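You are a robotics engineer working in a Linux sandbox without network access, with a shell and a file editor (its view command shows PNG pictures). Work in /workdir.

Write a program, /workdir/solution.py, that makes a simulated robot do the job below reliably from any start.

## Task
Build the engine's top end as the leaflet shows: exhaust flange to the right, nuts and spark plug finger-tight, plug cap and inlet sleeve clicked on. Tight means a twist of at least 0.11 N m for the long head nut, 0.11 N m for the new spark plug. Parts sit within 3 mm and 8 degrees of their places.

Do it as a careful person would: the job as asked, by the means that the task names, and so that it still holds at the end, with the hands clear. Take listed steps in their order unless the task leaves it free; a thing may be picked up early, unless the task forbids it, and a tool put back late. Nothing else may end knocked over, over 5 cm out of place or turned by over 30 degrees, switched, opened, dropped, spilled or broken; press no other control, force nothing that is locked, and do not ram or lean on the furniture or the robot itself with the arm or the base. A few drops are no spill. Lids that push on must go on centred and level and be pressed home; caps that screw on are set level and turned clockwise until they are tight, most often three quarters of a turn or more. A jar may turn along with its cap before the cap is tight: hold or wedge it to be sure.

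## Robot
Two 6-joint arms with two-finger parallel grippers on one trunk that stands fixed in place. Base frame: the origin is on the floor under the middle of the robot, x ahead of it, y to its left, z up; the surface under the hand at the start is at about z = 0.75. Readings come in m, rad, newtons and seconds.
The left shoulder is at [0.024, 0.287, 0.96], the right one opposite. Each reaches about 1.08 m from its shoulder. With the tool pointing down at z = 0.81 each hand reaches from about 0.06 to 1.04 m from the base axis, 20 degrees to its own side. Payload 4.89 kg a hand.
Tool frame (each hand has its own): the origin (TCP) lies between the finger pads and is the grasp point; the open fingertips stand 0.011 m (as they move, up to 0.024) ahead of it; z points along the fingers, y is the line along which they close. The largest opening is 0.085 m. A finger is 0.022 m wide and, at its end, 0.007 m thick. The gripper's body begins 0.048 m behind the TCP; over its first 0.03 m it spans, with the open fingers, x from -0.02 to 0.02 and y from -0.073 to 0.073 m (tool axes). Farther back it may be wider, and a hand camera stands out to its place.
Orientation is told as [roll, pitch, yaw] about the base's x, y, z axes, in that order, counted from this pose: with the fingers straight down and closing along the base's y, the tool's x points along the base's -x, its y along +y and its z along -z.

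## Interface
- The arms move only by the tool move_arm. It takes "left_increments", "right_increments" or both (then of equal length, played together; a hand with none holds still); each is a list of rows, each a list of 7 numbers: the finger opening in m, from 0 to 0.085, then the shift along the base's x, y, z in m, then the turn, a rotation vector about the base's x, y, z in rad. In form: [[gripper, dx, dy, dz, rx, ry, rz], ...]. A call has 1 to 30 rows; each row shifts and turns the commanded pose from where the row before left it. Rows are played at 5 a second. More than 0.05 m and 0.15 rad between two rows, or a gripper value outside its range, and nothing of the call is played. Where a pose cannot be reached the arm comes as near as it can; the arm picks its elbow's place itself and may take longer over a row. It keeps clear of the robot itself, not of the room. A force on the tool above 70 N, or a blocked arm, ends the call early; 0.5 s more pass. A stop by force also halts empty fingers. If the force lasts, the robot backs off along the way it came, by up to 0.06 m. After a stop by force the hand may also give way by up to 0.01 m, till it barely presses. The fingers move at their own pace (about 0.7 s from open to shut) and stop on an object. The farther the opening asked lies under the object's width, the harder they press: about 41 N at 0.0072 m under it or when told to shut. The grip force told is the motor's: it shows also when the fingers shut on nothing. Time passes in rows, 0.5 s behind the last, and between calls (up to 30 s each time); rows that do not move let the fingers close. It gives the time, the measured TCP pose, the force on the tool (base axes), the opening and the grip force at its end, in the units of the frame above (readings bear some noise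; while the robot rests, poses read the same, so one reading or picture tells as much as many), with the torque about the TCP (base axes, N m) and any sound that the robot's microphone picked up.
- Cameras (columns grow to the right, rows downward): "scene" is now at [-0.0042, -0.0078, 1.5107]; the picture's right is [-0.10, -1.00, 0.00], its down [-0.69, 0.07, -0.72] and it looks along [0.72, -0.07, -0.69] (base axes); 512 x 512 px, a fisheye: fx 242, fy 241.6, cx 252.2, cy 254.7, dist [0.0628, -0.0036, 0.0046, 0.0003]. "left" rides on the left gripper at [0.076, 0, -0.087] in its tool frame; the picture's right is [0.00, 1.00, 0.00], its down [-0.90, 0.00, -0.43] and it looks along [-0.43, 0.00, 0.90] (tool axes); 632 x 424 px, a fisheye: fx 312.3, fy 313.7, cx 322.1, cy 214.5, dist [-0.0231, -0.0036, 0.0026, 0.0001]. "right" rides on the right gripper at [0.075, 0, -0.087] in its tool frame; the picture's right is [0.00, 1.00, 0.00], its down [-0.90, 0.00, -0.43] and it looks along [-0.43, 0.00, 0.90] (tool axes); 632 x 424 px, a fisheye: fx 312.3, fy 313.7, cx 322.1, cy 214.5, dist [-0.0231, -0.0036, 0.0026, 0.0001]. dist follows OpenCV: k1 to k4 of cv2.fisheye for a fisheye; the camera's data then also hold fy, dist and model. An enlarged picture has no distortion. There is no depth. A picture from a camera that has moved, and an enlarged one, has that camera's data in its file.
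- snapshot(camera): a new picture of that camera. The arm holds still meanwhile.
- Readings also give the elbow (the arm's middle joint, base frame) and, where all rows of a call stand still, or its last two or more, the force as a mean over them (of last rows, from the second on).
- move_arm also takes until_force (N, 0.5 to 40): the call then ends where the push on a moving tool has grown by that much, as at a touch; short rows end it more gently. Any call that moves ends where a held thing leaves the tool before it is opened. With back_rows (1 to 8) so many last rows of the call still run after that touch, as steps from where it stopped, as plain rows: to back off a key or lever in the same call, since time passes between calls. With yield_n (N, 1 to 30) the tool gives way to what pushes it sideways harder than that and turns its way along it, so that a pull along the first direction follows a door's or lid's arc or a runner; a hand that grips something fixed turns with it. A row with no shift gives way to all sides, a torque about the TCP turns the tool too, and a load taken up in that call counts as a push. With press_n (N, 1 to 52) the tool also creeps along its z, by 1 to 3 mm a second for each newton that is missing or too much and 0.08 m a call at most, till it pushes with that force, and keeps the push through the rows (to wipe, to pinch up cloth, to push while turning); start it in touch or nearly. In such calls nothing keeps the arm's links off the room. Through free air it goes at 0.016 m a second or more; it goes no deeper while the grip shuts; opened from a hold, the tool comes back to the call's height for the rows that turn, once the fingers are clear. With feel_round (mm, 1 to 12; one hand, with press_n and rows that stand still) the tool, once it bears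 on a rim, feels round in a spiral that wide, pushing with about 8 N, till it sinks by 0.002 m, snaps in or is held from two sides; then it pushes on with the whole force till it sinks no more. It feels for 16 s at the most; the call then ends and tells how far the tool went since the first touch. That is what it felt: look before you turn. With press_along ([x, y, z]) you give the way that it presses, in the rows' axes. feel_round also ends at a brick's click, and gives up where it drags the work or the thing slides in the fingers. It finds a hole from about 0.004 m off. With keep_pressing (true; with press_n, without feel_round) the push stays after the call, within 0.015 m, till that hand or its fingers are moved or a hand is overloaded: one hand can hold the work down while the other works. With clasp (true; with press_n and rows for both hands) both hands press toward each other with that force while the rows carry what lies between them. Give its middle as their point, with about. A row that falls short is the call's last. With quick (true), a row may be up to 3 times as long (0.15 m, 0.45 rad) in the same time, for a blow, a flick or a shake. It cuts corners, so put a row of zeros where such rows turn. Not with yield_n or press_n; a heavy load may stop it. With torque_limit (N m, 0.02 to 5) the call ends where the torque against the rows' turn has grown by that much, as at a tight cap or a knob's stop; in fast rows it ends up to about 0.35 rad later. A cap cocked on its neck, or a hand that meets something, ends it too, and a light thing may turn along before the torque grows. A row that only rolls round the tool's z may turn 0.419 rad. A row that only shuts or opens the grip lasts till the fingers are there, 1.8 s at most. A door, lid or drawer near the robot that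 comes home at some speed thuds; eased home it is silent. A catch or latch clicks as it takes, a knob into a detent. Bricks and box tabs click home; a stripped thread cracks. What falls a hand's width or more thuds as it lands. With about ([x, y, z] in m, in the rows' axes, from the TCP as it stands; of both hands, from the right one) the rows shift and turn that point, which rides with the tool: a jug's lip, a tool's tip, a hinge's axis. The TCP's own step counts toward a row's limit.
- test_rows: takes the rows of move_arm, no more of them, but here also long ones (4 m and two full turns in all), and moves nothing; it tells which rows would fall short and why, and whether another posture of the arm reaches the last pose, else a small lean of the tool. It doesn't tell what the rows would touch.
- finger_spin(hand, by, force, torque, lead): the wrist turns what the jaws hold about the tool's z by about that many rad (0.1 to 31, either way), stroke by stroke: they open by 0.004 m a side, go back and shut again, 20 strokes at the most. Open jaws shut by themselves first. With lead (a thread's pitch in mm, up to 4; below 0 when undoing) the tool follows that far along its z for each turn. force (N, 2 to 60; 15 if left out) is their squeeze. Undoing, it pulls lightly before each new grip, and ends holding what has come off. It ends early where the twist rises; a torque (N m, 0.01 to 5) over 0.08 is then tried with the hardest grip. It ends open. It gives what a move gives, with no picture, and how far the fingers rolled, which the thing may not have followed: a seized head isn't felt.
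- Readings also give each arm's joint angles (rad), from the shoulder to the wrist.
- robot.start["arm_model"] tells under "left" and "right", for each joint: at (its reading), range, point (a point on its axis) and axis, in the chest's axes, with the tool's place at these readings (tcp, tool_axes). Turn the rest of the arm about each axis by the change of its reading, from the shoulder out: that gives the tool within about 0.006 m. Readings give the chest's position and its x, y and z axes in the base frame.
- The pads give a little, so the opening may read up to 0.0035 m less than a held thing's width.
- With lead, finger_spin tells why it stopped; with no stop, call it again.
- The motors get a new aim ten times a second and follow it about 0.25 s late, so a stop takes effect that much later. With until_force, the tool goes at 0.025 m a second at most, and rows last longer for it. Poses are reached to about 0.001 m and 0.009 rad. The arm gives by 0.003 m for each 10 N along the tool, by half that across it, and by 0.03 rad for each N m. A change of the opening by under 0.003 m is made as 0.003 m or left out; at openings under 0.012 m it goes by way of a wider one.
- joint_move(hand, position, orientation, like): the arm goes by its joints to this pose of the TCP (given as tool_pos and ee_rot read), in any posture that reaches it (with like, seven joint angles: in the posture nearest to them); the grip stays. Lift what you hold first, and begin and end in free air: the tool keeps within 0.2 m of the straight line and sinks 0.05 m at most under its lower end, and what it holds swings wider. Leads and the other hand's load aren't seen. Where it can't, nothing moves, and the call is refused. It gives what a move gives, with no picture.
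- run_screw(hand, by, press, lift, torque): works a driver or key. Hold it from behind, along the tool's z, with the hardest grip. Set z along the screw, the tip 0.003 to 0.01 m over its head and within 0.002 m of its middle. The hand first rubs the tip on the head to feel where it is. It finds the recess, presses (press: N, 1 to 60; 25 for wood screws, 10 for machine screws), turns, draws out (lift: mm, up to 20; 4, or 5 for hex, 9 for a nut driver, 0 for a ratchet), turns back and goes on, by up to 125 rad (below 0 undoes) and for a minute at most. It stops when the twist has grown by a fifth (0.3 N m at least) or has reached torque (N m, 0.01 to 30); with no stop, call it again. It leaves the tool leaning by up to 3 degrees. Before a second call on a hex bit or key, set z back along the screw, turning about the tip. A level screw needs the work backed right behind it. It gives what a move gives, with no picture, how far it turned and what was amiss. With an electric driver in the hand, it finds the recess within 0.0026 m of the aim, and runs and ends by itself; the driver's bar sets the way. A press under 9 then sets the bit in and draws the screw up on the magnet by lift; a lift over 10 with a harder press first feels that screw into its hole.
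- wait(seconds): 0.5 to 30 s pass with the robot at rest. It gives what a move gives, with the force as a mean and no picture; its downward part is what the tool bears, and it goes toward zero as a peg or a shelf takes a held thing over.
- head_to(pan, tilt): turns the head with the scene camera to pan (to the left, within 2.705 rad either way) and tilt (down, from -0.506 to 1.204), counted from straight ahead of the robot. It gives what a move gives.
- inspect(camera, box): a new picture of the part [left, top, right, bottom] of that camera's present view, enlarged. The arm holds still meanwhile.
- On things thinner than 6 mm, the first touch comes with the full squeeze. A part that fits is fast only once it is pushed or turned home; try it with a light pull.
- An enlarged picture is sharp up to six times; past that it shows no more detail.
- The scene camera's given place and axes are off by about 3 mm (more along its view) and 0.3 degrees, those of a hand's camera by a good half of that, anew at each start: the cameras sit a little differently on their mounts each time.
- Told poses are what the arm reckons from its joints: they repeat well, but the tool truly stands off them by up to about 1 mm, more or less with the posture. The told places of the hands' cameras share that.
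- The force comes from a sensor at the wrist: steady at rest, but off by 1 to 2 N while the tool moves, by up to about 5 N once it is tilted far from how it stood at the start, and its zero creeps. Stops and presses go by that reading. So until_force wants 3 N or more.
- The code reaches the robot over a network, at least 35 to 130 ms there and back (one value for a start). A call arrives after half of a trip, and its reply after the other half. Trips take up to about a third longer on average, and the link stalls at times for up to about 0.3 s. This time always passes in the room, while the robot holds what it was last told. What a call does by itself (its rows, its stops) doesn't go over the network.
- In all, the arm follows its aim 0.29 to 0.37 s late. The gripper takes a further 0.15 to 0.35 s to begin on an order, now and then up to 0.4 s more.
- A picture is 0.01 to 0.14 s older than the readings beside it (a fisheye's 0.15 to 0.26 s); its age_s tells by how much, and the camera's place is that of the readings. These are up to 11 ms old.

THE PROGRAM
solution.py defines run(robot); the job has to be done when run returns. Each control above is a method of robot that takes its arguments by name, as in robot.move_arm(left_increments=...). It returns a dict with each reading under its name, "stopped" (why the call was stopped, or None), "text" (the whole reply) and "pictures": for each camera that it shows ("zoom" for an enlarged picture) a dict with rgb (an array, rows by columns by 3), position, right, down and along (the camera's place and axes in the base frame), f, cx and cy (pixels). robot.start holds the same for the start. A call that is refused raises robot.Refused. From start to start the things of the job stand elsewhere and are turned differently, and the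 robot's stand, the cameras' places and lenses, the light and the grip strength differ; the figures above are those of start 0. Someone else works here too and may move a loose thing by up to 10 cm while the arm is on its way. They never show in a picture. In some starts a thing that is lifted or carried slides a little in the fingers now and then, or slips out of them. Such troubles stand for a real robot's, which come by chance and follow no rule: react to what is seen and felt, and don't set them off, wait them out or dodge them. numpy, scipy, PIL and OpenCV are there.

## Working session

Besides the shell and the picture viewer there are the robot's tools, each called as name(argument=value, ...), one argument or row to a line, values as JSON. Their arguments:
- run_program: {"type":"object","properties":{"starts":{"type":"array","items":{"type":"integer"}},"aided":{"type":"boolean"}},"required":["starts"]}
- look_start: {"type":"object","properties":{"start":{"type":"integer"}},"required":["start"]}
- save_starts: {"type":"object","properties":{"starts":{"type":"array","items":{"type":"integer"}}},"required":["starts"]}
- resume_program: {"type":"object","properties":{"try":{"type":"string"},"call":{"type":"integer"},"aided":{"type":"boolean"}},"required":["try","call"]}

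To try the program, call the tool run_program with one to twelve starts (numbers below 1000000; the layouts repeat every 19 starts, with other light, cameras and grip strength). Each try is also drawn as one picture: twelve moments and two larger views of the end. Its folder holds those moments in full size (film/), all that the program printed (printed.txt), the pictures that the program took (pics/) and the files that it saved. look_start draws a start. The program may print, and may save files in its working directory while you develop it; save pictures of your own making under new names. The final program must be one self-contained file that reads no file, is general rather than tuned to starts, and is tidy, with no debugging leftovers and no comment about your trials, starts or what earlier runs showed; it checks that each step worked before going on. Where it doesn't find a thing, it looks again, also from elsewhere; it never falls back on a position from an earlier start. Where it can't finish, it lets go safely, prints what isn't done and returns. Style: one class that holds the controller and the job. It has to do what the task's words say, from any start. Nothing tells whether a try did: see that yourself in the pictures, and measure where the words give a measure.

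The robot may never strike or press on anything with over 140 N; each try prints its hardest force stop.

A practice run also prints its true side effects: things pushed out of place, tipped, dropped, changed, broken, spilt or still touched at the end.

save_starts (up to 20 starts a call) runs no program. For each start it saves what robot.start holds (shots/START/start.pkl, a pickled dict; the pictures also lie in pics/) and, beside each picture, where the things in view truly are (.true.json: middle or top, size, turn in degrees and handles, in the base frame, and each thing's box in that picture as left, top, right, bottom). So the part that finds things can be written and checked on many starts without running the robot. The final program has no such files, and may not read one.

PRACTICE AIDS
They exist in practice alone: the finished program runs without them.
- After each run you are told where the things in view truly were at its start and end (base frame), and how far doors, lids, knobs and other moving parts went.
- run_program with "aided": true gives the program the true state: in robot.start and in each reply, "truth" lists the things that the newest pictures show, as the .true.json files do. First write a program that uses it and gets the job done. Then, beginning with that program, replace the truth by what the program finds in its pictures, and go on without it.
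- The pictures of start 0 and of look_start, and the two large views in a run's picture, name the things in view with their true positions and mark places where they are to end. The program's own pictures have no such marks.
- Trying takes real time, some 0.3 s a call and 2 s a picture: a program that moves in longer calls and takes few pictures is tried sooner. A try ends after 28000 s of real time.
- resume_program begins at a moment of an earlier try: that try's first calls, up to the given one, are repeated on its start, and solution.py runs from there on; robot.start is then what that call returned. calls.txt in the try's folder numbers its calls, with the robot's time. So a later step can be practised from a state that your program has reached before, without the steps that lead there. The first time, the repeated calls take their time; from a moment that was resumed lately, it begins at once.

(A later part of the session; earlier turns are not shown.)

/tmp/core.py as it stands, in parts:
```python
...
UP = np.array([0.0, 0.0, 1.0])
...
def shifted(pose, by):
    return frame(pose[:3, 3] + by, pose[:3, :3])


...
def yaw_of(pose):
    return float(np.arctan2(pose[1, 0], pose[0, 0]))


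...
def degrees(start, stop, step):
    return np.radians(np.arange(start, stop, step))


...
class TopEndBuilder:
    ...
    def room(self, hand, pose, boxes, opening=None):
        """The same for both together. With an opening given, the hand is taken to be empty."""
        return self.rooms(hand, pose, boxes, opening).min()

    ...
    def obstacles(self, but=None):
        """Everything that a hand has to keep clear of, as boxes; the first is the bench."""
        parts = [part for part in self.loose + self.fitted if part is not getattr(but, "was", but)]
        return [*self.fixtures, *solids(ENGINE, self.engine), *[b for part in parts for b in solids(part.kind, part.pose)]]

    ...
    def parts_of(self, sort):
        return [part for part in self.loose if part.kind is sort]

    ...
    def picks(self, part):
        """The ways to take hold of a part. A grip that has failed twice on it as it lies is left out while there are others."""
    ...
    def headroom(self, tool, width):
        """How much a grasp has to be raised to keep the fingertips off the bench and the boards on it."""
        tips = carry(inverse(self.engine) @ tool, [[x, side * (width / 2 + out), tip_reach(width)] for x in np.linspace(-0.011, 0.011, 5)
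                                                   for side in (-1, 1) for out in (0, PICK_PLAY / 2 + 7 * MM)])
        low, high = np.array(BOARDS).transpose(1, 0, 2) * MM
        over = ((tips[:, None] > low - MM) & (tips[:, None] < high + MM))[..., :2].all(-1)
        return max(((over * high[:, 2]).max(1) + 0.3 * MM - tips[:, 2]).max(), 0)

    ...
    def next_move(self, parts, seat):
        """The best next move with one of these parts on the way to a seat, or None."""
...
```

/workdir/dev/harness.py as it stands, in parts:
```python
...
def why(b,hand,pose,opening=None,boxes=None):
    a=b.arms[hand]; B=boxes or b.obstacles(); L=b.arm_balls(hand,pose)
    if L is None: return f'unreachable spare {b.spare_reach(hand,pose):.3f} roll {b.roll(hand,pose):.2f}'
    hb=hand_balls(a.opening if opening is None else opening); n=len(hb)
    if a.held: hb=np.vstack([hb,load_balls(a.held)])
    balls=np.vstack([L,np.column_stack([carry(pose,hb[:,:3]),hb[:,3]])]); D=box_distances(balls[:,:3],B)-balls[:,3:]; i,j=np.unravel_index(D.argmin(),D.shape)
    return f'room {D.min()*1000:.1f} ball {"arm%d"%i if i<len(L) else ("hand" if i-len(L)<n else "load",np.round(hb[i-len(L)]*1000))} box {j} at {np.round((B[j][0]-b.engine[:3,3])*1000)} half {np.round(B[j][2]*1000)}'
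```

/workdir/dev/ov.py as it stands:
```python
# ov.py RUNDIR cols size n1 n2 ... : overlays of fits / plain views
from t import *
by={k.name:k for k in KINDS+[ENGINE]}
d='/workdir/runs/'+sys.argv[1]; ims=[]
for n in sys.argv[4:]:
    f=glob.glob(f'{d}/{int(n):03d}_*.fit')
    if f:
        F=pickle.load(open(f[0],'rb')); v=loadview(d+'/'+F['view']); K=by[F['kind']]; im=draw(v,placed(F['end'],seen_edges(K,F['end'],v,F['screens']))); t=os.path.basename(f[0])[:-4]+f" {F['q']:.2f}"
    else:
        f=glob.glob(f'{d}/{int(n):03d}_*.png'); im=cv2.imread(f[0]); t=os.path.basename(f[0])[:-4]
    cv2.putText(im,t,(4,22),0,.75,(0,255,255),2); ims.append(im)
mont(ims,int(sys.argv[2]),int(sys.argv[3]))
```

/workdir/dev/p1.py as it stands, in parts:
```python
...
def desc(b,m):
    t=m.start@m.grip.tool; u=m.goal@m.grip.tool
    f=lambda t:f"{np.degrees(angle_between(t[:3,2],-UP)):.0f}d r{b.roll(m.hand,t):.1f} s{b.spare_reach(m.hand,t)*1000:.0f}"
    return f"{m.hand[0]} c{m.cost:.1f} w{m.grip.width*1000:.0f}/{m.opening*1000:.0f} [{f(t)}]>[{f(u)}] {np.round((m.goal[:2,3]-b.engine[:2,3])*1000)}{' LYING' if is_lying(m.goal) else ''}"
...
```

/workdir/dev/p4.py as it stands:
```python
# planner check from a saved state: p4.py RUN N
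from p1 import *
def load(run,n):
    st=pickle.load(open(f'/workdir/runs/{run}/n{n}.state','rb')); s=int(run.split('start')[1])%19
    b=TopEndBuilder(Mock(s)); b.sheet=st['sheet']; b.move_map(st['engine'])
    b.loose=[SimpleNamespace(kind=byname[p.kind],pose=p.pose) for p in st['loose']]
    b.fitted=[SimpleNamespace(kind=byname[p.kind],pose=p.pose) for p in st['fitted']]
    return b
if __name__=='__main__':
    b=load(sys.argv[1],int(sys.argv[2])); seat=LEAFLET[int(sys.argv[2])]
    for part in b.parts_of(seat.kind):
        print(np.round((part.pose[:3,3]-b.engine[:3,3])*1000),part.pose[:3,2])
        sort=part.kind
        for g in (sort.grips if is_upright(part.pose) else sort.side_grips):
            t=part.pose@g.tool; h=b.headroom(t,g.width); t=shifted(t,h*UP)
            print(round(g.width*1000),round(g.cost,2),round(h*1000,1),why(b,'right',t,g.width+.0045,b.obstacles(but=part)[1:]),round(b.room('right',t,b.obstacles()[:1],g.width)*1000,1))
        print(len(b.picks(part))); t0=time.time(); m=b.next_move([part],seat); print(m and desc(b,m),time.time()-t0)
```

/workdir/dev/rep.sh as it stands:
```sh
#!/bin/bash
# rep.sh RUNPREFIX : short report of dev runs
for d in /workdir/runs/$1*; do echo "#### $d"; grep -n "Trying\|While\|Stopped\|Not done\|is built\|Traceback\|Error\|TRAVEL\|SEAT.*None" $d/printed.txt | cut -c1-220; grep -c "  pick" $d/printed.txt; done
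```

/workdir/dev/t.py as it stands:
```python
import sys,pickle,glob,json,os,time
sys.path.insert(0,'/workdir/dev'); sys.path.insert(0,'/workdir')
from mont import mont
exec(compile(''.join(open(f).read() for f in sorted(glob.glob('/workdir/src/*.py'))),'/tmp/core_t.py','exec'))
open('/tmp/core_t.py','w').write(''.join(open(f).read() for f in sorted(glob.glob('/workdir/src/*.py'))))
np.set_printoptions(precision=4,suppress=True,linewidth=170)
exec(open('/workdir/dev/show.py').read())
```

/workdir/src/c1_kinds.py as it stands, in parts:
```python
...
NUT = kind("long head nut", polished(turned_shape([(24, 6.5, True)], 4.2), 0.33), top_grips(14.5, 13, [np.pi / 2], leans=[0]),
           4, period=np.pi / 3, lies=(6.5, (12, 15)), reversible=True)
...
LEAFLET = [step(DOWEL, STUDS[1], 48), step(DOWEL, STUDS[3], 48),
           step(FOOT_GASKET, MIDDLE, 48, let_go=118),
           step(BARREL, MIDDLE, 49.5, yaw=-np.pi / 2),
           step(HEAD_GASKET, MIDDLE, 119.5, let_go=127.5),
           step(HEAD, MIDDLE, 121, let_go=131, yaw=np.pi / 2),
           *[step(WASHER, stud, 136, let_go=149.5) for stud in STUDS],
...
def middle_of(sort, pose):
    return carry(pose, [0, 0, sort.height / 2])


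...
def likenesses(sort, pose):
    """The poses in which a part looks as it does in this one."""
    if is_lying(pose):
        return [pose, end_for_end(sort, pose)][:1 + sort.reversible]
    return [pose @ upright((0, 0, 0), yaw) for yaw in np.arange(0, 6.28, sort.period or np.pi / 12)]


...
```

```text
    fit 244_sleeve_fit_in_seat q 0.73 d [ 0.4 -0.   0.1] t [-0.1 -0.4 -0. ]
  SEAT inlet sleeve (array([ 0.5, -0.1,  0.1]), np.float64(0.5))
The top end is built.

start 82: the program ran to its end; ended at 2058 s after 677 calls; force stops 0; side effects: none; picture: runs/047_start82/film.png
truly, at the start (base frame, m): green foot gasket middle [0.805, 0.265, 0.763], turned -90.0 degrees; cylinder barrel middle [0.677, 0.128, 0.785], turned -111.0 degrees; copper head gasket middle [0.685, 0.265, 0.763], turned -92.0 degrees; cylinder head middle [0.855, 0.087, 0.765], turned -27.0 degrees; hollow dowel middle [0.809, -0.435, 0.758], turned 126.0 degrees; hollow dowel middle [0.847, -0.222, 0.758], turned -171.0 degrees; head washer middle [0.743, -0.218, 0.763], turned -90.0 degrees; head washer middle [0.651, -0.218, 0.763], turned -90.0 degrees; head washer middle [0.697, -0.218, 0.763], turned -90.0 degrees; head washer middle [0.789, -0.218, 0.763], turned -90.0 degrees; long head nut middle [0.631, -0.338, 0.756], turned -24.0 degrees; long head nut middle [0.787, -0.385, 0.756], turned -91.0 degrees; long head nut middle [0.91, -0.182, 0.756], turned -122.0 degrees; long head nut middle [0.706, -0.288, 0.756], turned -100.0 degrees; new spark plug middle [0.709, -0.447, 0.76], turned -80.0 degrees; red plug cap middle [0.864, -0.287, 0.76], turned 104.0 degrees
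truly, at the end (base frame, m): green foot gasket middle [0.775, -0.07, 0.799], turned -90.0 degrees; cylinder barrel middle [0.775, -0.077, 0.834], turned -90.0 degrees; copper head gasket middle [0.775, -0.07, 0.87], turned 180.0 degrees; cylinder head middle [0.775, -0.069, 0.886], turned 90.0 degrees; hollow dowel middle [0.743, -0.038, 0.806], turned -87.0 degrees; hollow dowel middle [0.808, -0.102, 0.806], turned 175.0 degrees; head washer middle [0.807, -0.037, 0.888], turned -43.0 degrees; head washer middle [0.807, -0.102, 0.888], turned -134.0 degrees; head washer middle [0.743, -0.037, 0.888], turned -134.0 degrees; head washer middle [0.743, -0.102, 0.888], turned -45.0 degrees; long head nut middle [0.742, -0.037, 0.901], turned 1.0 degrees; long head nut middle [0.742, -0.103, 0.901], turned -68.0 degrees; long head nut middle [0.808, -0.037, 0.901], turned -102.0 degrees; new spark plug middle [0.775, -0.069, 0.912], turned -153.0 degrees; red plug cap middle [0.775, -0.069, 0.942], turned 120.0 degrees; inlet sleeve middle [0.693, -0.07, 0.81], turned 154.0 degrees
 [  0.3   0.6 238. ] F [-2.1 -0.8 27.4] gap 0.0/29.1 heard: snap
1992.6 #642 r press_n=1: tcp [  0.3   0.5 238.2] F [0.3 0.6 1.6] gap 0.0/30.9 
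    fit 261_plug_engine_in q 0.71 d [0.7 1.6 0. ] t [ 0.  -0.  -0.1]
    fit 262_cap_fit_in_seat q 0.83 d [-0.1 -0.  -0.2] t [ 0.  -0.7 -0. ]
  SEAT red plug cap (array([ 0.2, -0. , -0.2]), np.float64(0.7))
STATE n16 call 645 clock 1995.7
===== 16 inlet sleeve
    stock 263 at [ 147. -330.] + -
    fit 264_sleeve_measure q 0.87 d [1.1 0.5 0.2] t [-0. -0.  0.]
    fit 265_sleeve_measure q 0.66 d [ 2.  -0.9 -0. ] t [-0. -0. -0.]
  pick inlet sleeve right at [ 149.2 -329.7   16.2] lean 7 w 35/44 cost 0.2 -> seat
    fit 266_sleeve_measure q 0.82 d [-1.4  0.3  0.3] t [-0. -0.  0.]
2008.8 #652 r until_force=6: tcp [ 144.7 -329.6   38.1] F [0.5 0.1 1.8] gap 44.4/0.1 
2011.7 #654 r jaws 31.0: tcp [ 144.8 -329.6   38.6] F [0.2 0.6 2.7] gap 31.9/2.4 
    fit 267_engine_engine_in q 0.99 d [0.1 1.1 0. ] t [ 0. -0. -0.]
2028.2 #661 r settled [ 0.2  0.2 -0.1]: tcp [-84.6   0.4  93.9] part [-81.9   1.3  55.8] F [0.2 0.1 1.9] gap 34.8/10.1 
2030.0 #662 r until_force=5: tcp [-84.6   0.2  90.5] part [-81.9   1.1  52.4] F [0.  0.5 1.3] gap 34.8/10.5 stopped in row 6 (right hand): FORCE
2034.9 #663 r press_n=8 feel_round=3: tcp [-85.8  -0.8  83.5] part [-82.6   0.4  45.4] F [-0.3  0.2  2.5] gap 34.8/10.7 the right tool went since the first touch: [-0.0012, -0.0008, 0.0] | stopped in row 3 (right hand): it sank and bears again, or is held from two sides
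    fit 268_sleeve_check_grip q 0.75 d [0.3 0.2 0.1] t [-0.  -0.7  0. ]
2036.8 #665 r jaws 39.8: tcp [-85.7  -0.9  83.5] part [-82.8   0.4  45.3] F [-0.2 -0.3  2.2] gap 40.0/0.1 
    fit 269_engine_engine_in q 1.00 d [-0.6  0.8  0.1] t [ 0.  0. -0.]
    fit 270_sleeve_fit_in_seat q 0.70 d [ 0.4 -0.4  0.3] t [ 0.1 -0.4  0. ]
  SEAT inlet sleeve (array([ 0.6, -0.3,  0.3]), np.float64(0.4))
2045.7 #670 r until_force=4: tcp [-81.9   0.2 100.5] F [1.1 1.4 2.9] gap 23.2/0.0 stopped in row 9 (right hand): FORCE
2047.5 #671 r press_n=15: tcp [-81.5   0.6 100.5] F [-1.7  0.3 16. ] gap 23.6/0.7 
2049.2 #672 r press_n=28: tcp [-81.9   0.6  99.3] F [-6.   0.9 28.3] gap 24.0/2.3 heard: snap
2051.2 #673 r press_n=1: tcp [-81.7   0.1  99.8] F [0.6 1.1 1.7] gap 23.2/0.2 
    fit 271_engine_engine_in q 1.00 d [-0.7  0.9 -0.1] t [ 0. -0. -0.]
    fit 272_sleeve_fit_in_seat q 0.73 d [ 0.3 -0.1  0.2] t [ 0.1 -0.6  0. ]
  SEAT inlet sleeve (array([ 0.4, -0. ,  0.2]), np.float64(0.6))
The top end is built.

start 83: the program ran to its end; ended at 2021 s after 679 calls; force stops 0; side effects: none; picture: runs/047_start83/film.png
truly, at the start (base frame, m): green foot gasket middle [0.855, 0.215, 0.763], turned -90.0 degrees; cylinder barrel middle [0.739, 0.031, 0.785], turned -81.0 degrees; copper head gasket middle [0.732, 0.215, 0.763], turned -90.0 degrees; cylinder head middle [0.89, 0.056, 0.765], turned 27.0 degrees; hollow dowel middle [0.956, -0.238, 0.758], turned 120.0 degrees; hollow dowel middle [0.668, -0.318, 0.758], turned -25.0 degrees; head washer middle [0.793, -0.268, 0.763], turned -90.0 degrees; head washer middle [0.701, -0.268, 0.763], turned -90.0 degrees; head washer middle [0.747, -0.268, 0.763], turned -90.0 degrees; head washer middle [0.839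, -0.268, 0.763], turned -90.0 degrees; long head nut middle [0.726, -0.359, 0.756], turned 1.0 degrees; long head nut middle [0.773, -0.315, 0.756], turned -67.0 degrees; long head nut middle [0.923, -0.327, 0.756], turned 163.0 degrees; long head nut middle [0.881, -0.363, 0.756], turned -130.0 degrees; new spark plug middle [0.741, -0.451, 0.759], turned -169.0 degrees; red plug cap middle [0.939, -0.382, 0.76], turned -57.0 degrees
truly, at the end (base frame, m): green foot gasket middle [0.825, -0.119, 0.799], turned -91.0 degrees; cylinder barrel middle [0.826, -0.127, 0.834], turned -90.0 degrees; copper head gasket middle [0.825, -0.12, 0.87], turned 0.0 degrees; cylinder head middle [0.825, -0.12, 0.886], turned -90.0 degrees; hollow dowel middle [0.793, -0.087, 0.806], turned 110.0 degrees; head washer middle [0.857, -0.153, 0.888], turned -135.0 degrees; head washer middle [0.793, -0.087, 0.888], turned -135.0 degrees; head washer middle [0.792, -0.153, 0.888], turned -45.0 degrees; head washer middle [0.857, -0.088, 0.888], turned -45.0 degrees; long head nut middle [0.792, -0.087, 0.901], turned 67.0 degrees; long head nut middle [0.792, -0.153, 0.901], turned 137.0 degrees; long head nut middle [0.858, -0.153, 0.901], turned 70.0 degrees; long head nut middle [0.858, -0.087, 0.901], turned -105.0 degrees; new spark plug middle [0.825, -0.12, 0.912], turned -147.0 degrees; red plug cap middle [0.825, -0.12, 0.942], turned -75.0 degrees; inlet sleeve middle [0.743, -0.12, 0.81], turned -160.0 degrees
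9] F [-0.8  1.  -0.8] gap 44.4/0.0 
1976.7 #654 r : tcp [ -27.3 -363.7   38.4] F [-1.1  0.8 -0.3] gap 32.4/3.0 stopped in row 3 (right hand): the held thing left the tool
1978.0 #655 r : tcp [ -27.1 -363.5   38.3] F [-1.   0.5  0. ] gap 34.1/6.3 stopped in row 3 (right hand): the held thing left the tool
1979.2 #656 r : tcp [ -27.1 -363.5   37.8] F [-1.   0.2 -1. ] gap 32.4/2.4 stopped in row 3 (right hand): the held thing left the tool
1979.2 #656 r jaws 31.0: tcp [ -27.1 -363.5   37.8] F [-1.   0.2 -1. ] gap 32.4/2.4 stopped in row 3 (right hand): the held thing left the tool
    fit 367_engine_engine_in q 0.87 d [-0.1 -0.1 -0. ] t [-0.  0.  0.]
    fit 368_sleeve_check_grip q 0.76 d [0.3 1.1 0.1] t [-0.  -0.5  0. ]
1992.5 #664 r settled [ 0.1  0.1 -0. ]: tcp [-83.6  -0.7  93.5] part [-81.9   0.3  55.9] F [-0.2  0.6 -1.1] gap 34.8/21.0 
1994.2 #665 r until_force=5: tcp [-83.8  -0.5  90. ] part [-82.1   0.5  52.4] F [ 0.   0.3 -1. ] gap 34.8/20.4 stopped in row 5 (right hand): FORCE
2000.9 #666 r press_n=8 feel_round=3: tcp [-85.3  -0.8  82.8] part [-83.1   0.3  45.2] F [-1.1  0.5  0.2] gap 34.8/21.2 the right tool went since the first touch: [-0.0011, -0.0004, 0.0001] | stopped in row 3 (right hand): it sank and bears again, or is held from two sides
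    fit 369_sleeve_check_grip q 0.72 d [-0.   0.1 -0.1] t [-0.1  0.3  0. ]
2002.8 #668 r jaws 39.8: tcp [-85.2  -0.8  82.9] part [-83.3   0.5  45.4] F [-0.8  0.9 -0.7] gap 40.1/0.0 
    fit 370_engine_engine_in q 1.00 d [-0.7 -0.  -0. ] t [-0. -0. -0.]
    fit 371_sleeve_fit_in_seat q 0.60 d [ 0.4 -0.3  0.1] t [-0.  -0.5  0. ]
    fit 372_sleeve_fit_in_seat q 0.61 d [-0.4 -0.4 -1.6] t [-0.1 -0.7 -0. ]
    fit 373_sleeve_fit_in_seat q 0.61 d [-0.6 -0.4 -7. ] t [-0.2 -0.8 -0. ]
  SEAT inlet sleeve (array([ 0.6, -0.3,  0.1]), np.float64(0.5))
2011.0 #673 r until_force=4: tcp [-81.4   0.1 100.4] F [0.1 0.1 0. ] gap 23.3/0.1 stopped in row 9 (right hand): FORCE
2012.6 #674 r press_n=15: tcp [-81.3   0.3  99.1] F [-2.4  1.1 13.4] gap 23.5/1.3 heard: snap
2013.9 #675 r press_n=1: tcp [-81.2   0.3  99.1] F [-0.3  0.3  2. ] gap 23.3/0.2 
    fit 374_engine_engine_in q 1.00 d [-0.8 -0.1 -0.1] t [-0. -0.  0.]
    fit 375_sleeve_fit_in_seat q 0.63 d [ 0.3 -0.1  0.2] t [-0.3 -0.6 -0. ]
    fit 376_sleeve_fit_in_seat q 0.63 d [-0.1 -0.1 -2.7] t [-0.1 -0.7 -0. ]
    fit 377_sleeve_fit_in_seat q 0.56 d [-1.1 -0.4 -6.3] t [-1.1 -0.4  0. ]
  SEAT inlet sleeve (array([ 0.5, -0.2,  0.2]), np.float64(0.6))
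The top end is built.
```

```bash
cd /workdir; dev/rep.sh 047 | cut -c1-160 | grep -v "^[0-9]*$" | head -60; awk '/===== 3 /,/stock 063/' runs/047_start74/printed.txt | cut -c1-200
```

```text
#### /workdir/runs/047_start72
278:TRAVEL FAIL room 26.3 ball ('load', array([ 4., -0., 22.,  8.])) box 0 at [ 109. -104.  -25.] half [301. 556.  25.] -> unreachable spare 0.125 roll -0.45
279:Trying again: no clear way for the right hand.
490:The top end is built.
#### /workdir/runs/047_start73
92:Trying again: the cylinder barrel is not as it was seen.
523:The top end is built.
#### /workdir/runs/047_start74
90:Trying again: the left arm stopped in row 16 (left hand): the held thing left the tool; the commanded pose is now the measured one.
147:Stopped: no cylinder barrel can be found.
148:Not done: cylinder barrel, copper head gasket, cylinder head, head washer, head washer, head washer, head washer, long head nut, long head nut, long head nu
#### /workdir/runs/047_start75
407:Trying again: the long head nut has not come to stand ready.
491:Trying again: the long head nut has not come to stand ready.
557:Trying again: the long head nut has not come to stand ready.
629:Trying again: the long head nut has not come to stand ready.
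725:Trying again: the long head nut has not come to stand ready.
809:Trying again: the long head nut has not come to stand ready.
899:Trying again: the long head nut has not come to stand ready.
983:Trying again: the long head nut has not come to stand ready.
1061:Trying again: the long head nut has not come to stand ready.
1145:Trying again: the long head nut has not come to stand ready.
1146:Stopped: the long head nut could not be fitted.
1147:Not done: long head nut, new spark plug, red plug cap, inlet sleeve.
#### /workdir/runs/047_start76
460:The top end is built.
#### /workdir/runs/047_start77
124:Trying again: the left arm stopped in row 16 (left hand): the held thing left the tool; the commanded pose is now the measured one.
133:Trying again: the fingers did not close squarely on the copper head gasket.
141:Trying again: the fingers did not close squarely on the copper head gasket.
150:Trying again: the fingers did not close squarely on the copper head gasket.
158:Trying again: the fingers did not close squarely on the copper head gasket.
166:Trying again: the fingers did not close squarely on the copper head gasket.
174:Trying again: the fingers did not close squarely on the copper head gasket.
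182:Trying again: the fingers did not close squarely on the copper head gasket.
190:Trying again: the fingers did not close squarely on the copper head gasket.
198:Trying again: the fingers did not close squarely on the copper head gasket.
199:Stopped: the copper head gasket could not be fitted.
200:Not done: copper head gasket, cylinder head, head washer, head washer, head washer, head washer, long head nut, long head nut, long head nut, long head nut,
#### /workdir/runs/047_start78
454:The top end is built.
#### /workdir/runs/047_start79
427:The top end is built.
#### /workdir/runs/047_start80
139:Trying again: the cylinder head is not as it was seen.
369:Trying again: the right arm stopped in row 8 (right hand): the held thing left the tool; the commanded pose is now the measured one.
382:Trying again: the long head nut cannot be made out in the fingers.
550:The top end is built.
#### /workdir/runs/047_start81
455:The top end is built.
#### /workdir/runs/047_start82
75:Trying again: the left arm stopped in row 5 (left hand): the held thing left the tool; the commanded pose is now the measured one.
288:Trying again: the long head nut is not as it was seen.
324:Trying again: the right arm stopped in row 14 (right hand): the held thing left the tool; the commanded pose is now the measured one.
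436:Trying again: the right arm stopped in row 7 (right hand): the held thing left the tool; the commanded pose is now the measured one.
497:The top end is built.
#### /workdir/runs/047_start83
94:  SEAT green foot gasket None
383:Trying again: the long head nut is not as it was seen.
523:The top end is built.
===== 3 cylinder barrel
    stock 054 at [-102.  156.] + -
    fit 055_barrel_measure q 0.93 d [-1.8  0.7 -0.3] t [-0.   0.   1.3]
    fit 056_flange_flange_side q 0.69 d [ 0.   0.3 -0.1] t [-0.  0.  0.]
    fit 057_flange_flange_side q 0.00 d [0. 0. 0.] t [0. 0. 0.]
    fit 058_flange_flange_side q 0.00 d [0. 0. 0.] t [0. 0. 0.]
    fit 059_flange_flange_side q 0.00 d [0. 0. 0.] t [0. 0. 0.]
  pick cylinder barrel left at [-103.7  156.7   34.7] lean 0 w 26/35 cost 0.5 -> seat
    fit 060_barrel_measure q 0.82 d [-0.  -0.2 -0.3] t [ 0.  0. -0.]
 292.4 #124 l until_force=6: tcp [-101.3  195.7   83.9] F [ 0.4 -0.7  0.3] gap 34.5/0.1 
 295.1 #126 l jaws 13.7: tcp [-101.2  195.7   84.1] F [ 0.4 -0.2  0.1] gap 25.5/35.6 
    fit 061_barrel_check_grip q 0.83 d [0.2 0.1 0.6] t [-0.8  0.2  0. ]
 302.5 #129 l : tcp [ 53.5 105.8 268.8] part [ 53.5  65.8 184.1] F [-0.3  0.   0.1] gap 13.1/0.0 stopped in row 16 (left hand): the held thing left the tool
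Trying again: the left arm stopped in row 16 (left hand): the held thing left the tool; the commanded pose is now the measured one.
 305.4 #131 l jaws 28.7: tcp [ 53.5 105.8 268.8] part [ 53.5  65.8 184.1] F [-0.3 -0.2  0.3] gap 28.3/0.1 
    stock 062 at [54. 66.] + -
    stock 063 at [120. -10.] + nut[131, -91]1.6 -
```

View /workdir/runs/047_start74/film.png

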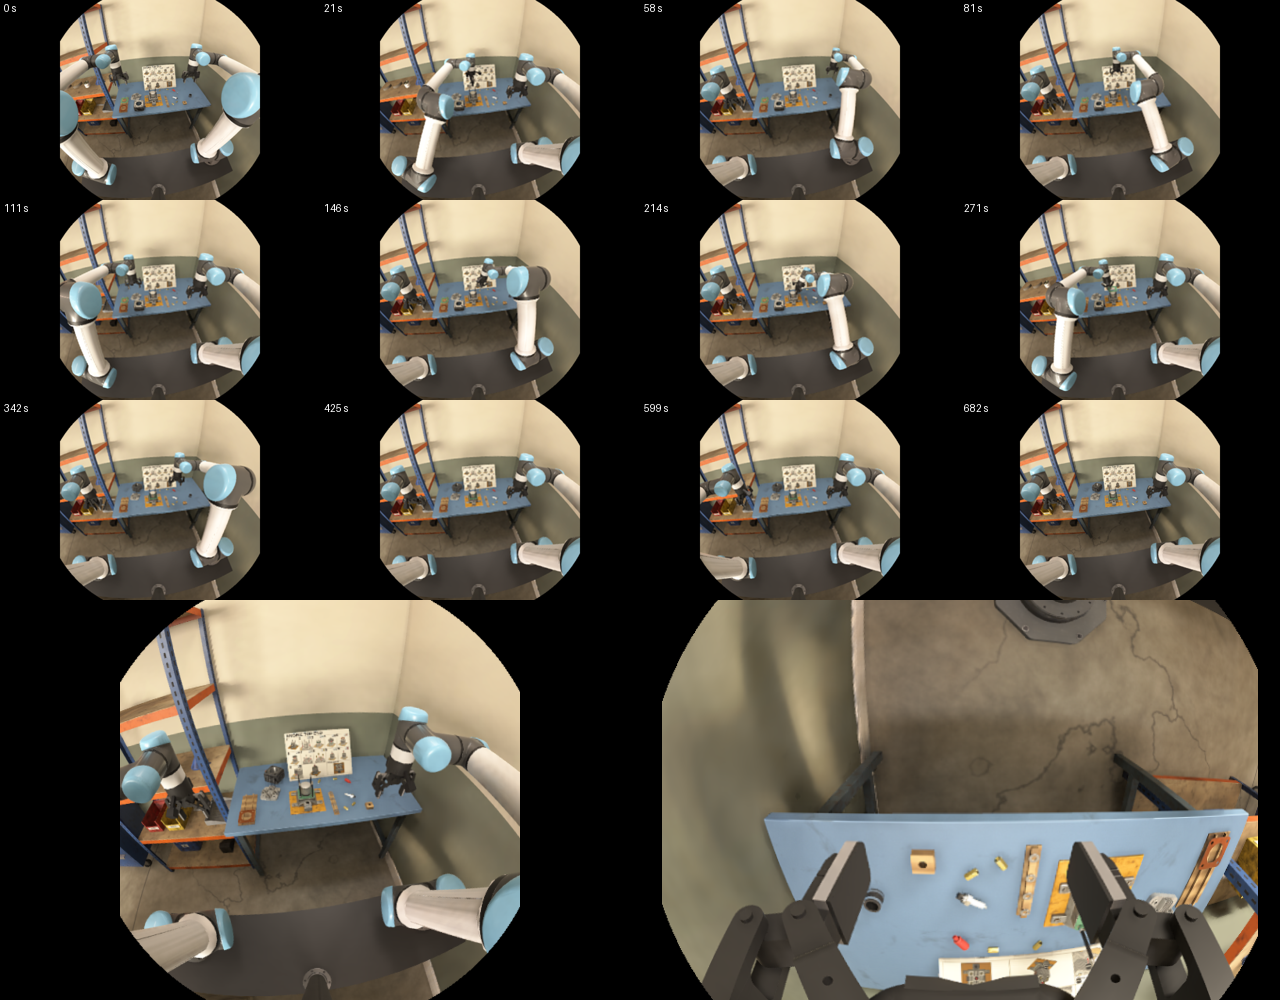

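```bash
cd /workdir/dev && python3 ov.py 047_start74 3 560 54 62 72 83 105 116; cp /tmp/m.png /tmp/m1.png; awk '/===== 4 /,/fit 112/' ../runs/047_start77/printed.txt | cut -c1-200 | head -50
```

```text
===== 4 copper head gasket
    stock 095 at [-90. 334.] + -
    fit 096_gasket_measure q 1.00 d [-1.1 -1.   0.6] t [-0.  -0.   0.1]
  pick copper head gasket left at [-93.1 333.   13.3] lean 0 w 18/27 cost 0.7 -> seat
    fit 097_gasket_measure q 0.96 d [-0.2  0.3  0.1] t [-0. -0. -0.]
 372.3 #158 l until_force=6: tcp [-57.9 332.8  30.3] F [-0.1 -0.9  0.2] gap 26.9/0.2 
 375.5 #160 l jaws 11.4: tcp [-57.9 332.8  30.4] F [ 0.1 -0.8  0.3] gap 18.4/26.7 
    fit 098_gasket_check_grip q 0.63 d [-0.2 -0.5  0.1] t [-0.1  0.7 -1. ]
 381.7 #163 l : tcp [ 39.3 130.6 184.7] part [ 31.4  95.6 166.9] F [ 0.7 -1.  -0.4] gap 11.6/0.1 stopped in row 16 (left hand): the held thing left the tool
Trying again: the left arm stopped in row 16 (left hand): the held thing left the tool; the commanded pose is now the measured one.
 384.5 #165 l jaws 21.4: tcp [ 39.3 130.5 184.6] part [ 31.4  95.5 166.8] F [ 0.3 -0.6 -0.5] gap 21.8/0.0 
    stock 099 at [31. 96.] + gasket[133, 94]2.4 -
    stock 100 at [133.  94.] + -
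    fit 101_gasket_measure q 1.00 d [-1.1 -1.3  0.8] t [-0.  -0.   1.5]
  pick copper head gasket left at [132.3  92.2   1.5] lean 9 w 18/27 cost 2.1 -> seat
    fit 102_gasket_measure q 0.99 d [ 0.1  0.2 -0.3] t [ 0. -0. -0.]
 415.9 #177 l until_force=6: tcp [132.2 128.4  25.2] F [ 0.2 -1.   1.8] gap 27.9/0.2 stopped in row 6 (left hand): FORCE
 418.9 #179 l jaws 11.4: tcp [132.6 128.4  26.7] F [ 0.3 -0.8  3. ] gap 10.9/0.4 
Trying again: the fingers did not close squarely on the copper head gasket.
 421.8 #181 l jaws 21.4: tcp [132.1 128.4  25.7] F [-1.2 -1.   1.2] gap 20.7/0.2 
    stock 103 at [132.  92.] + -
    fit 104_gasket_measure q 1.00 d [-1.3 -0.4  0.1] t [-0.  -0.   0.2]
  pick copper head gasket left at [131.1  91.8   1.6] lean 9 w 18/27 cost 2.7 -> seat
    fit 105_gasket_measure q 1.00 d [ 0.1 -0.  -0.1] t [-0.  0.  0.]
 433.5 #189 l until_force=6: tcp [131.7 128.3  25.1] F [ 0.4 -1.   1.6] gap 27.5/0.3 stopped in row 6 (left hand): FORCE
 436.5 #191 l jaws 11.4: tcp [131.9 128.4  26.8] F [-0.3 -1.3  2.6] gap 11.6/0.8 
Trying again: the fingers did not close squarely on the copper head gasket.
 439.4 #193 l jaws 21.4: tcp [131.4 128.4  25.5] F [-1.4 -1.2  1.2] gap 21.8/0.2 
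    stock 106 at [131.  92.] + -
    fit 107_gasket_measure q 1.00 d [-1.  -1.6  0.4] t [0. 0. 2.]
  pick copper head gasket left at [128.   92.2   1.2] lean 9 w 18/27 cost 3.6 -> seat
    fit 108_gasket_measure q 1.00 d [0.3 0.1 0. ] t [-0.   0.  -0.1]
 457.6 #202 l until_force=6: tcp [120.9  57.2  25. ] F [-1.3 -0.7  5.2] gap 27.5/0.1 
 460.6 #204 l : tcp [121.6  57.1  27.1] F [ 0.  -1.4  1.4] gap 10.5/0.0 stopped in row 1 (left hand): the held thing left the tool
 462.7 #205 l jaws 11.4: tcp [121.8  57.1  27.2] F [-0.4 -0.4  0.3] gap 9.5/0.1 
Trying again: the fingers did not close squarely on the copper head gasket.
 466.2 #207 l jaws 21.4: tcp [121.8  56.9  26. ] F [-0.5 -1.  -0.4] gap 21.8/0.1 
    stock 109 at [128.  92.] + -
    fit 110_gasket_measure q 1.00 d [-0.2 -0.7  0.2] t [0. 0. 1.]
  pick copper head gasket right at [127.8  93.5   0.9] lean 9 w 18/27 cost 4.0 -> seat
    fit 111_gasket_measure q 1.00 d [ 0.  -0.  -0.3] t [-0.  0. -0.]
 494.3 #218 r until_force=6: tcp [119.6  59.3  25.3] F [-0.2  0.5  5.1] gap 27.5/0.4 
 497.2 #220 r jaws 11.4: tcp [120.1  58.5  26.7] F [ 0.  -2.3  8.6] gap 11.6/0.8 
Trying again: the fingers did not close squarely on the copper head gasket.
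 500.5 #222 r jaws 21.4: tcp [120.   58.5  27. ] F [0.4 0.7 0.7] gap 21.8/0.0 
    stock 112 at [128.  94.] + -
    fit 113_gasket_measure q 1.00 d [-2.7 -0.4  0.5] t [-0.  -0.   0.4]
  pick copper head gasket left at [129.1  93.    1.3] lean 9 w 18/27 cost 4.2 -> seat
    fit 114_gasket_measure q 0.99 d [-1.1 -0.9  0.1] t [-0.  0.  0.]
 528.2 #232 l until_force=6: tcp [92.6 99.5 27.9] F [-0.4 -0.8  1.4] gap 27.2/0.1 stopped in row 6 (left hand): FORCE
```

View /tmp/m1.png

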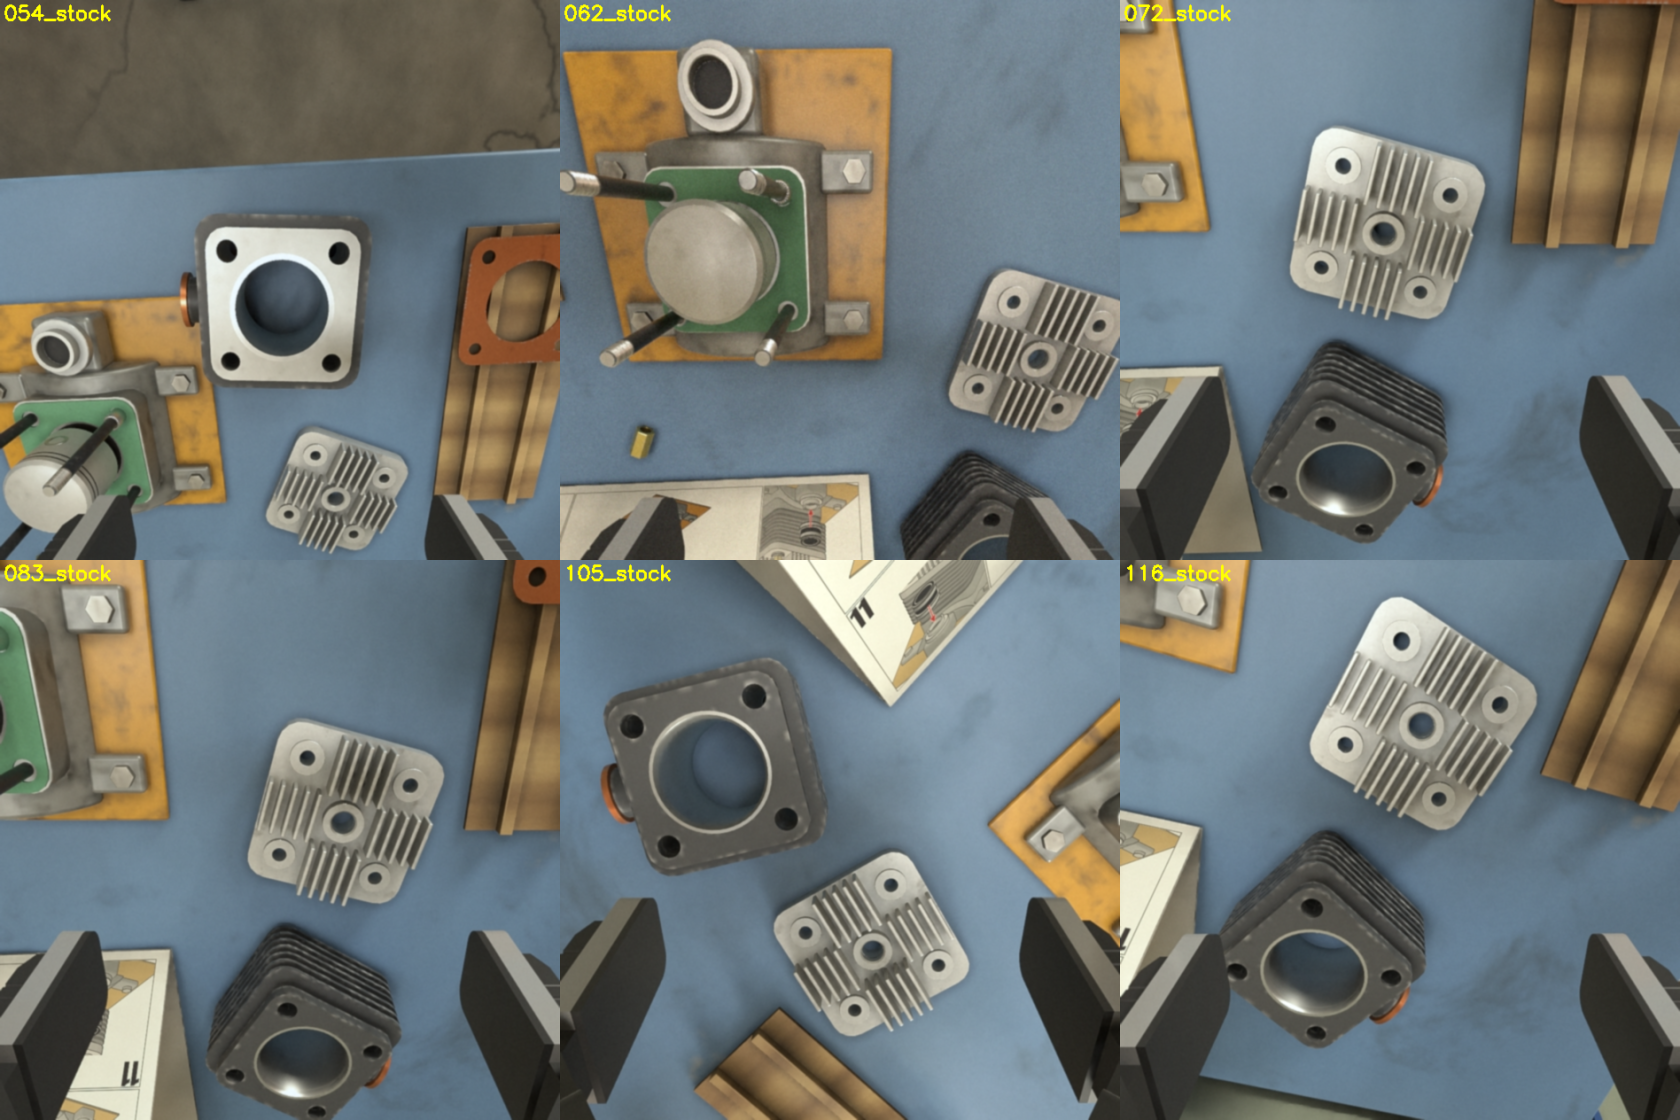

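```bash
cd /workdir/dev && cat > g1.py <<'EOF'
import glob,re,collections
n=0
for f in sorted(glob.glob('/workdir/runs/02[2-9]*/printed.txt')+glob.glob('/workdir/runs/03[03569]*/printed.txt')+glob.glob('/workdir/runs/04[67]*/printed.txt')):
    L=open(f).read().split('\n'); ok=any('is built' in l for l in L); n+=1; step=None; out=[]; clock=None; took=None
    for i,l in enumerate(L):
        if l.startswith('====='): step=l.split()[1]+l.split()[-1]
        if re.search(r'jaws .* gap',l): took=l
        if l.startswith('Trying') and ('left the tool' in l or 'left the fingers' in l):
            m=re.search(r'part \[([^\]]*)\]',L[i-1]); 
            if m and float(m.group(1).split()[2])>30: out.append(f"{step}@{[round(float(x)) for x in m.group(1).split()]}")
            elif not m: out.append(step+'?')
    if out: print(f.split('/')[3],'OK ' if ok else 'BAD',*out)
print(n)
EOF
python3 g1.py; awk '/===== 13 /,/Trying/' ../runs/047_start75/printed.txt | cut -c1-200 | head -30
```

```text
022_start0 BAD 10nut@[-118, -115, 54]
025_start2 OK  1barrel@[0, -4, 105]
027_start10 OK  13nut?
027_start26 OK  2gasket@[18, 316, 94]
027_start5 BAD 1dowel@[-104, -358, 43] 7washer@[14, -148, 39]
035_start30 BAD 5head@[55, 77, 179]
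035_start31 OK  11nut@[-43, -271, 34]
035_start33 OK  13nut@[74, -119, 30]
036_start30 BAD 3barrel@[-54, 191, 152] 4gasket@[-136, 210, 102]
036_start38 OK  16sleeve@[-36, -98, 177]
036_start43 OK  14plug@[-20, -112, 177]
039_start54 OK  11nut@[-73, -221, 99]
039_start56 BAD 3barrel@[-63, 41, 174]
046_start61 BAD 0dowel@[-78, -194, 96] 1dowel@[-116, -164, 33]
046_start64 OK  0dowel@[-80, -58, 117] 14plug@[-75, -290, 38]
046_start66 OK  2gasket@[8, 256, 152]
046_start71 OK  4gasket@[-94, 335, 40]
047_start74 BAD 3barrel@[54, 66, 184]
047_start77 BAD 4gasket@[31, 96, 167]
047_start80 OK  12nut@[31, -220, 171]
047_start82 OK  2gasket@[28, 335, 128]
72
===== 13 long head nut
    stock 211 at [  36. -118.] + - nut[36, -118]0.8
    fit 212_nut_measure q 0.07 d [ 0.1 -0.3 -0. ] t [0. 0. 0.]
    stock 213 at [  40. -103.] + -
    fit 214_nut_measure q 0.74 d [-0.1  0.4 -1.2] t [-0.5  0.  -0. ]
    stock 215 at [  41. -104.] + -
    fit 216_nut_measure q 0.75 d [-0.1  0.6 -0.8] t [-1.  0. -0.]
    stock 217 at [  40. -104.] + -
    fit 218_nut_measure q 0.78 d [-0.1 -1.   0.3] t [3.8 0.  0. ]
    stock 219 at [  39. -104.] + -
    fit 220_nut_measure q 0.65 d [-0.1  1.6  0.4] t [-0.8 -0.  -0. ]
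    stock 221 at [  39. -105.] + -
    fit 222_nut_measure q 0.90 d [-0.1 -0.5  0.1] t [3.6 0.  0. ]
    stock 223 at [  39. -104.] + -
    fit 224_nut_measure q 0.72 d [-0.1  0.7 -0.7] t [-0.7 -0.  -0. ]
    stock 225 at [  41. -105.] + -
    fit 226_nut_measure q 0.74 d [-0.1  0.3 -1.1] t [-1.  0. -0.]
    stock 227 at [  40. -104.] + -
    fit 228_nut_measure q 0.82 d [-0.1 -0.9  0.3] t [3.8 0.  0. ]
    stock 229 at [  39. -104.] + -
    fit 230_nut_measure q 0.62 d [-0.1  1.8  0.4] t [-0.7  0.  -0. ]
    stock 231 at [  38. -105.] + -
    fit 232_nut_measure q 0.82 d [-0.1  0.4 -1.1] t [-0.2 -0.  -0. ]
    stock 233 at [  40. -104.] + -
    fit 234_nut_measure q 0.71 d [-0.1  0.7 -1.4] t [-0.8 -0.  -0. ]
    stock 235 at [  41. -105.] + -
    fit 236_nut_measure q 0.68 d [-0.1  0.2 -0.7] t [-1.  0. -0.]
    stock 237 at [  40. -104.] + -
    fit 238_nut_measure q 0.78 d [-0.1 -1.   0.4] t [3.2 0.  0. ]
    stock 239 at [  39. -104.] + -
```

```bash
cd /workdir/dev && cat > p9.py <<'EOF'
from p4 import *
b=load('047_start75',13); seat=LEAFLET[13]
for f in (214,218,222):
    F=pickle.load(open(glob.glob(f'/workdir/runs/047_start75/{f}_*.fit')[0],'rb'))
    part=b.parts_of(NUT)[0]; part.pose=F['end']; b.loose=[p for p in b.loose if p.kind is not NUT]+[part]
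    print(np.round((middle_of(NUT,part.pose)-b.engine[:3,3])*1000,1),part.pose[:3,2], np.degrees(yaw_of(b.engine)))
    if f==214:
      for pose in likenesses(NUT,part.pose):
        for g in NUT.side_grips:
            t=pose@g.tool; h=b.headroom(t,g.width); t=shifted(t,h*UP)
            print(round(g.width*1000),round(g.cost,2),round(h*1000,1),round(g.spare*1000,1),why(b,'right',t,g.width+.0045,b.obstacles(but=part)[1:]),round(b.room('right',shifted(t,.03*UP),b.obstacles(but=part),g.width+.0045)*1000,1))
    print(len(b.picks(part))); m=b.next_move([part],seat); print(m and desc(b,m))
EOF
python3 p9.py; python3 ov.py 047_start75 3 560 213 214 218
```

```text
[  40.9 -104.4    6.4] [ 1.    -0.009  0.   ] 0.035937467983670014
15 1.13 3.1 2.9 unreachable spare 0.011 roll 3.02 -1000.0
15 1.05 3.1 2.1 unreachable spare -0.011 roll 3.03 -1000.0
15 1.57 3.1 7.6 unreachable spare 0.131 roll 2.99 -1000.0
15 1.87 3.1 4.3 unreachable spare 0.205 roll 2.98 -1000.0
15 2.07 3.1 2.3 unreachable spare 0.244 roll 2.98 -1000.0
15 1.87 0 inf unreachable spare 0.131 roll 2.99 -1000.0
24 3.0 3.1 inf room -24.7 ball ('hand', array([ 82.,   0., -97.,  21.])) box 42 at [  0.   0. 127.] half [52. 52.  6.] -14.0
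24 3.3 0 inf room -21.7 ball ('hand', array([ 82.,   0., -97.,  21.])) box 42 at [  0.   0. 127.] half [52. 52.  6.] -15.1
24 3.3 3.1 inf room -24.7 ball ('hand', array([ 82.,   0., -97.,  21.])) box 42 at [  0.   0. 127.] half [52. 52.  6.] -17.3
24 3.0 3.1 inf room -6.8 ball ('hand', array([-42.,   0., -92.,  17.])) box 42 at [  0.   0. 127.] half [52. 52.  6.] 3.0
24 3.3 3.1 inf room -12.7 ball ('hand', array([-42.,   0., -92.,  17.])) box 42 at [  0.   0. 127.] half [52. 52.  6.] 0.7
24 3.3 0 inf room -0.9 ball ('hand', array([ -42.,    0., -108.,   17.])) box 42 at [  0.   0. 127.] half [52. 52.  6.] 4.4
15 1.13 3.1 2.9 room -23.0 ball ('hand', array([  5.,  64., -71.,  11.])) box 38 at [ 0.  0. 82.] half [52. 52. 32.] -17.1
15 1.05 3.1 2.1 room -23.0 ball ('hand', array([  5.,  64., -71.,  11.])) box 38 at [ 0.  0. 82.] half [52. 52. 32.] -15.6
15 1.57 3.1 7.6 room -22.7 ball ('hand', array([  5.,  64., -71.,  11.])) box 38 at [ 0.  0. 82.] half [52. 52. 32.] -14.2
15 1.87 3.1 4.3 room -4.7 ball ('hand', array([-5., 17., 12.,  7.])) box 12 at [45.  0.  8.] half [12. 86.  8.] 2.2
15 2.07 3.1 2.3 unreachable spare -0.006 roll -0.12 -1000.0
15 1.87 0 inf room -22.7 ball ('hand', array([  5.,  64., -71.,  11.])) box 38 at [ 0.  0. 82.] half [52. 52. 32.] -13.6
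24 3.0 3.1 inf room -6.8 ball ('hand', array([-42.,   0., -92.,  17.])) box 42 at [  0.   0. 127.] half [52. 52.  6.] 3.0
24 3.3 3.1 inf room -12.7 ball ('hand', array([-42.,   0., -92.,  17.])) box 42 at [  0.   0. 127.] half [52. 52.  6.] 0.7
24 3.3 0 inf room -0.9 ball ('hand', array([ -42.,    0., -108.,   17.])) box 42 at [  0.   0. 127.] half [52. 52.  6.] 4.4
24 3.0 3.1 inf room -24.7 ball ('hand', array([ 82.,   0., -97.,  21.])) box 42 at [  0.   0. 127.] half [52. 52.  6.] -14.0
24 3.3 0 inf room -21.7 ball ('hand', array([ 82.,   0., -97.,  21.])) box 42 at [  0.   0. 127.] half [52. 52.  6.] -15.1
24 3.3 3.1 inf room -24.7 ball ('hand', array([ 82.,   0., -97.,  21.])) box 42 at [  0.   0. 127.] half [52. 52.  6.] -17.3
0
None
[  39.  -104.3    6.4] [-1.      0.0031  0.    ] 0.035937467983670014
0
None
[  39.3 -104.     6.4] [-1.     0.007  0.   ] 0.035937467983670014
0
None
```

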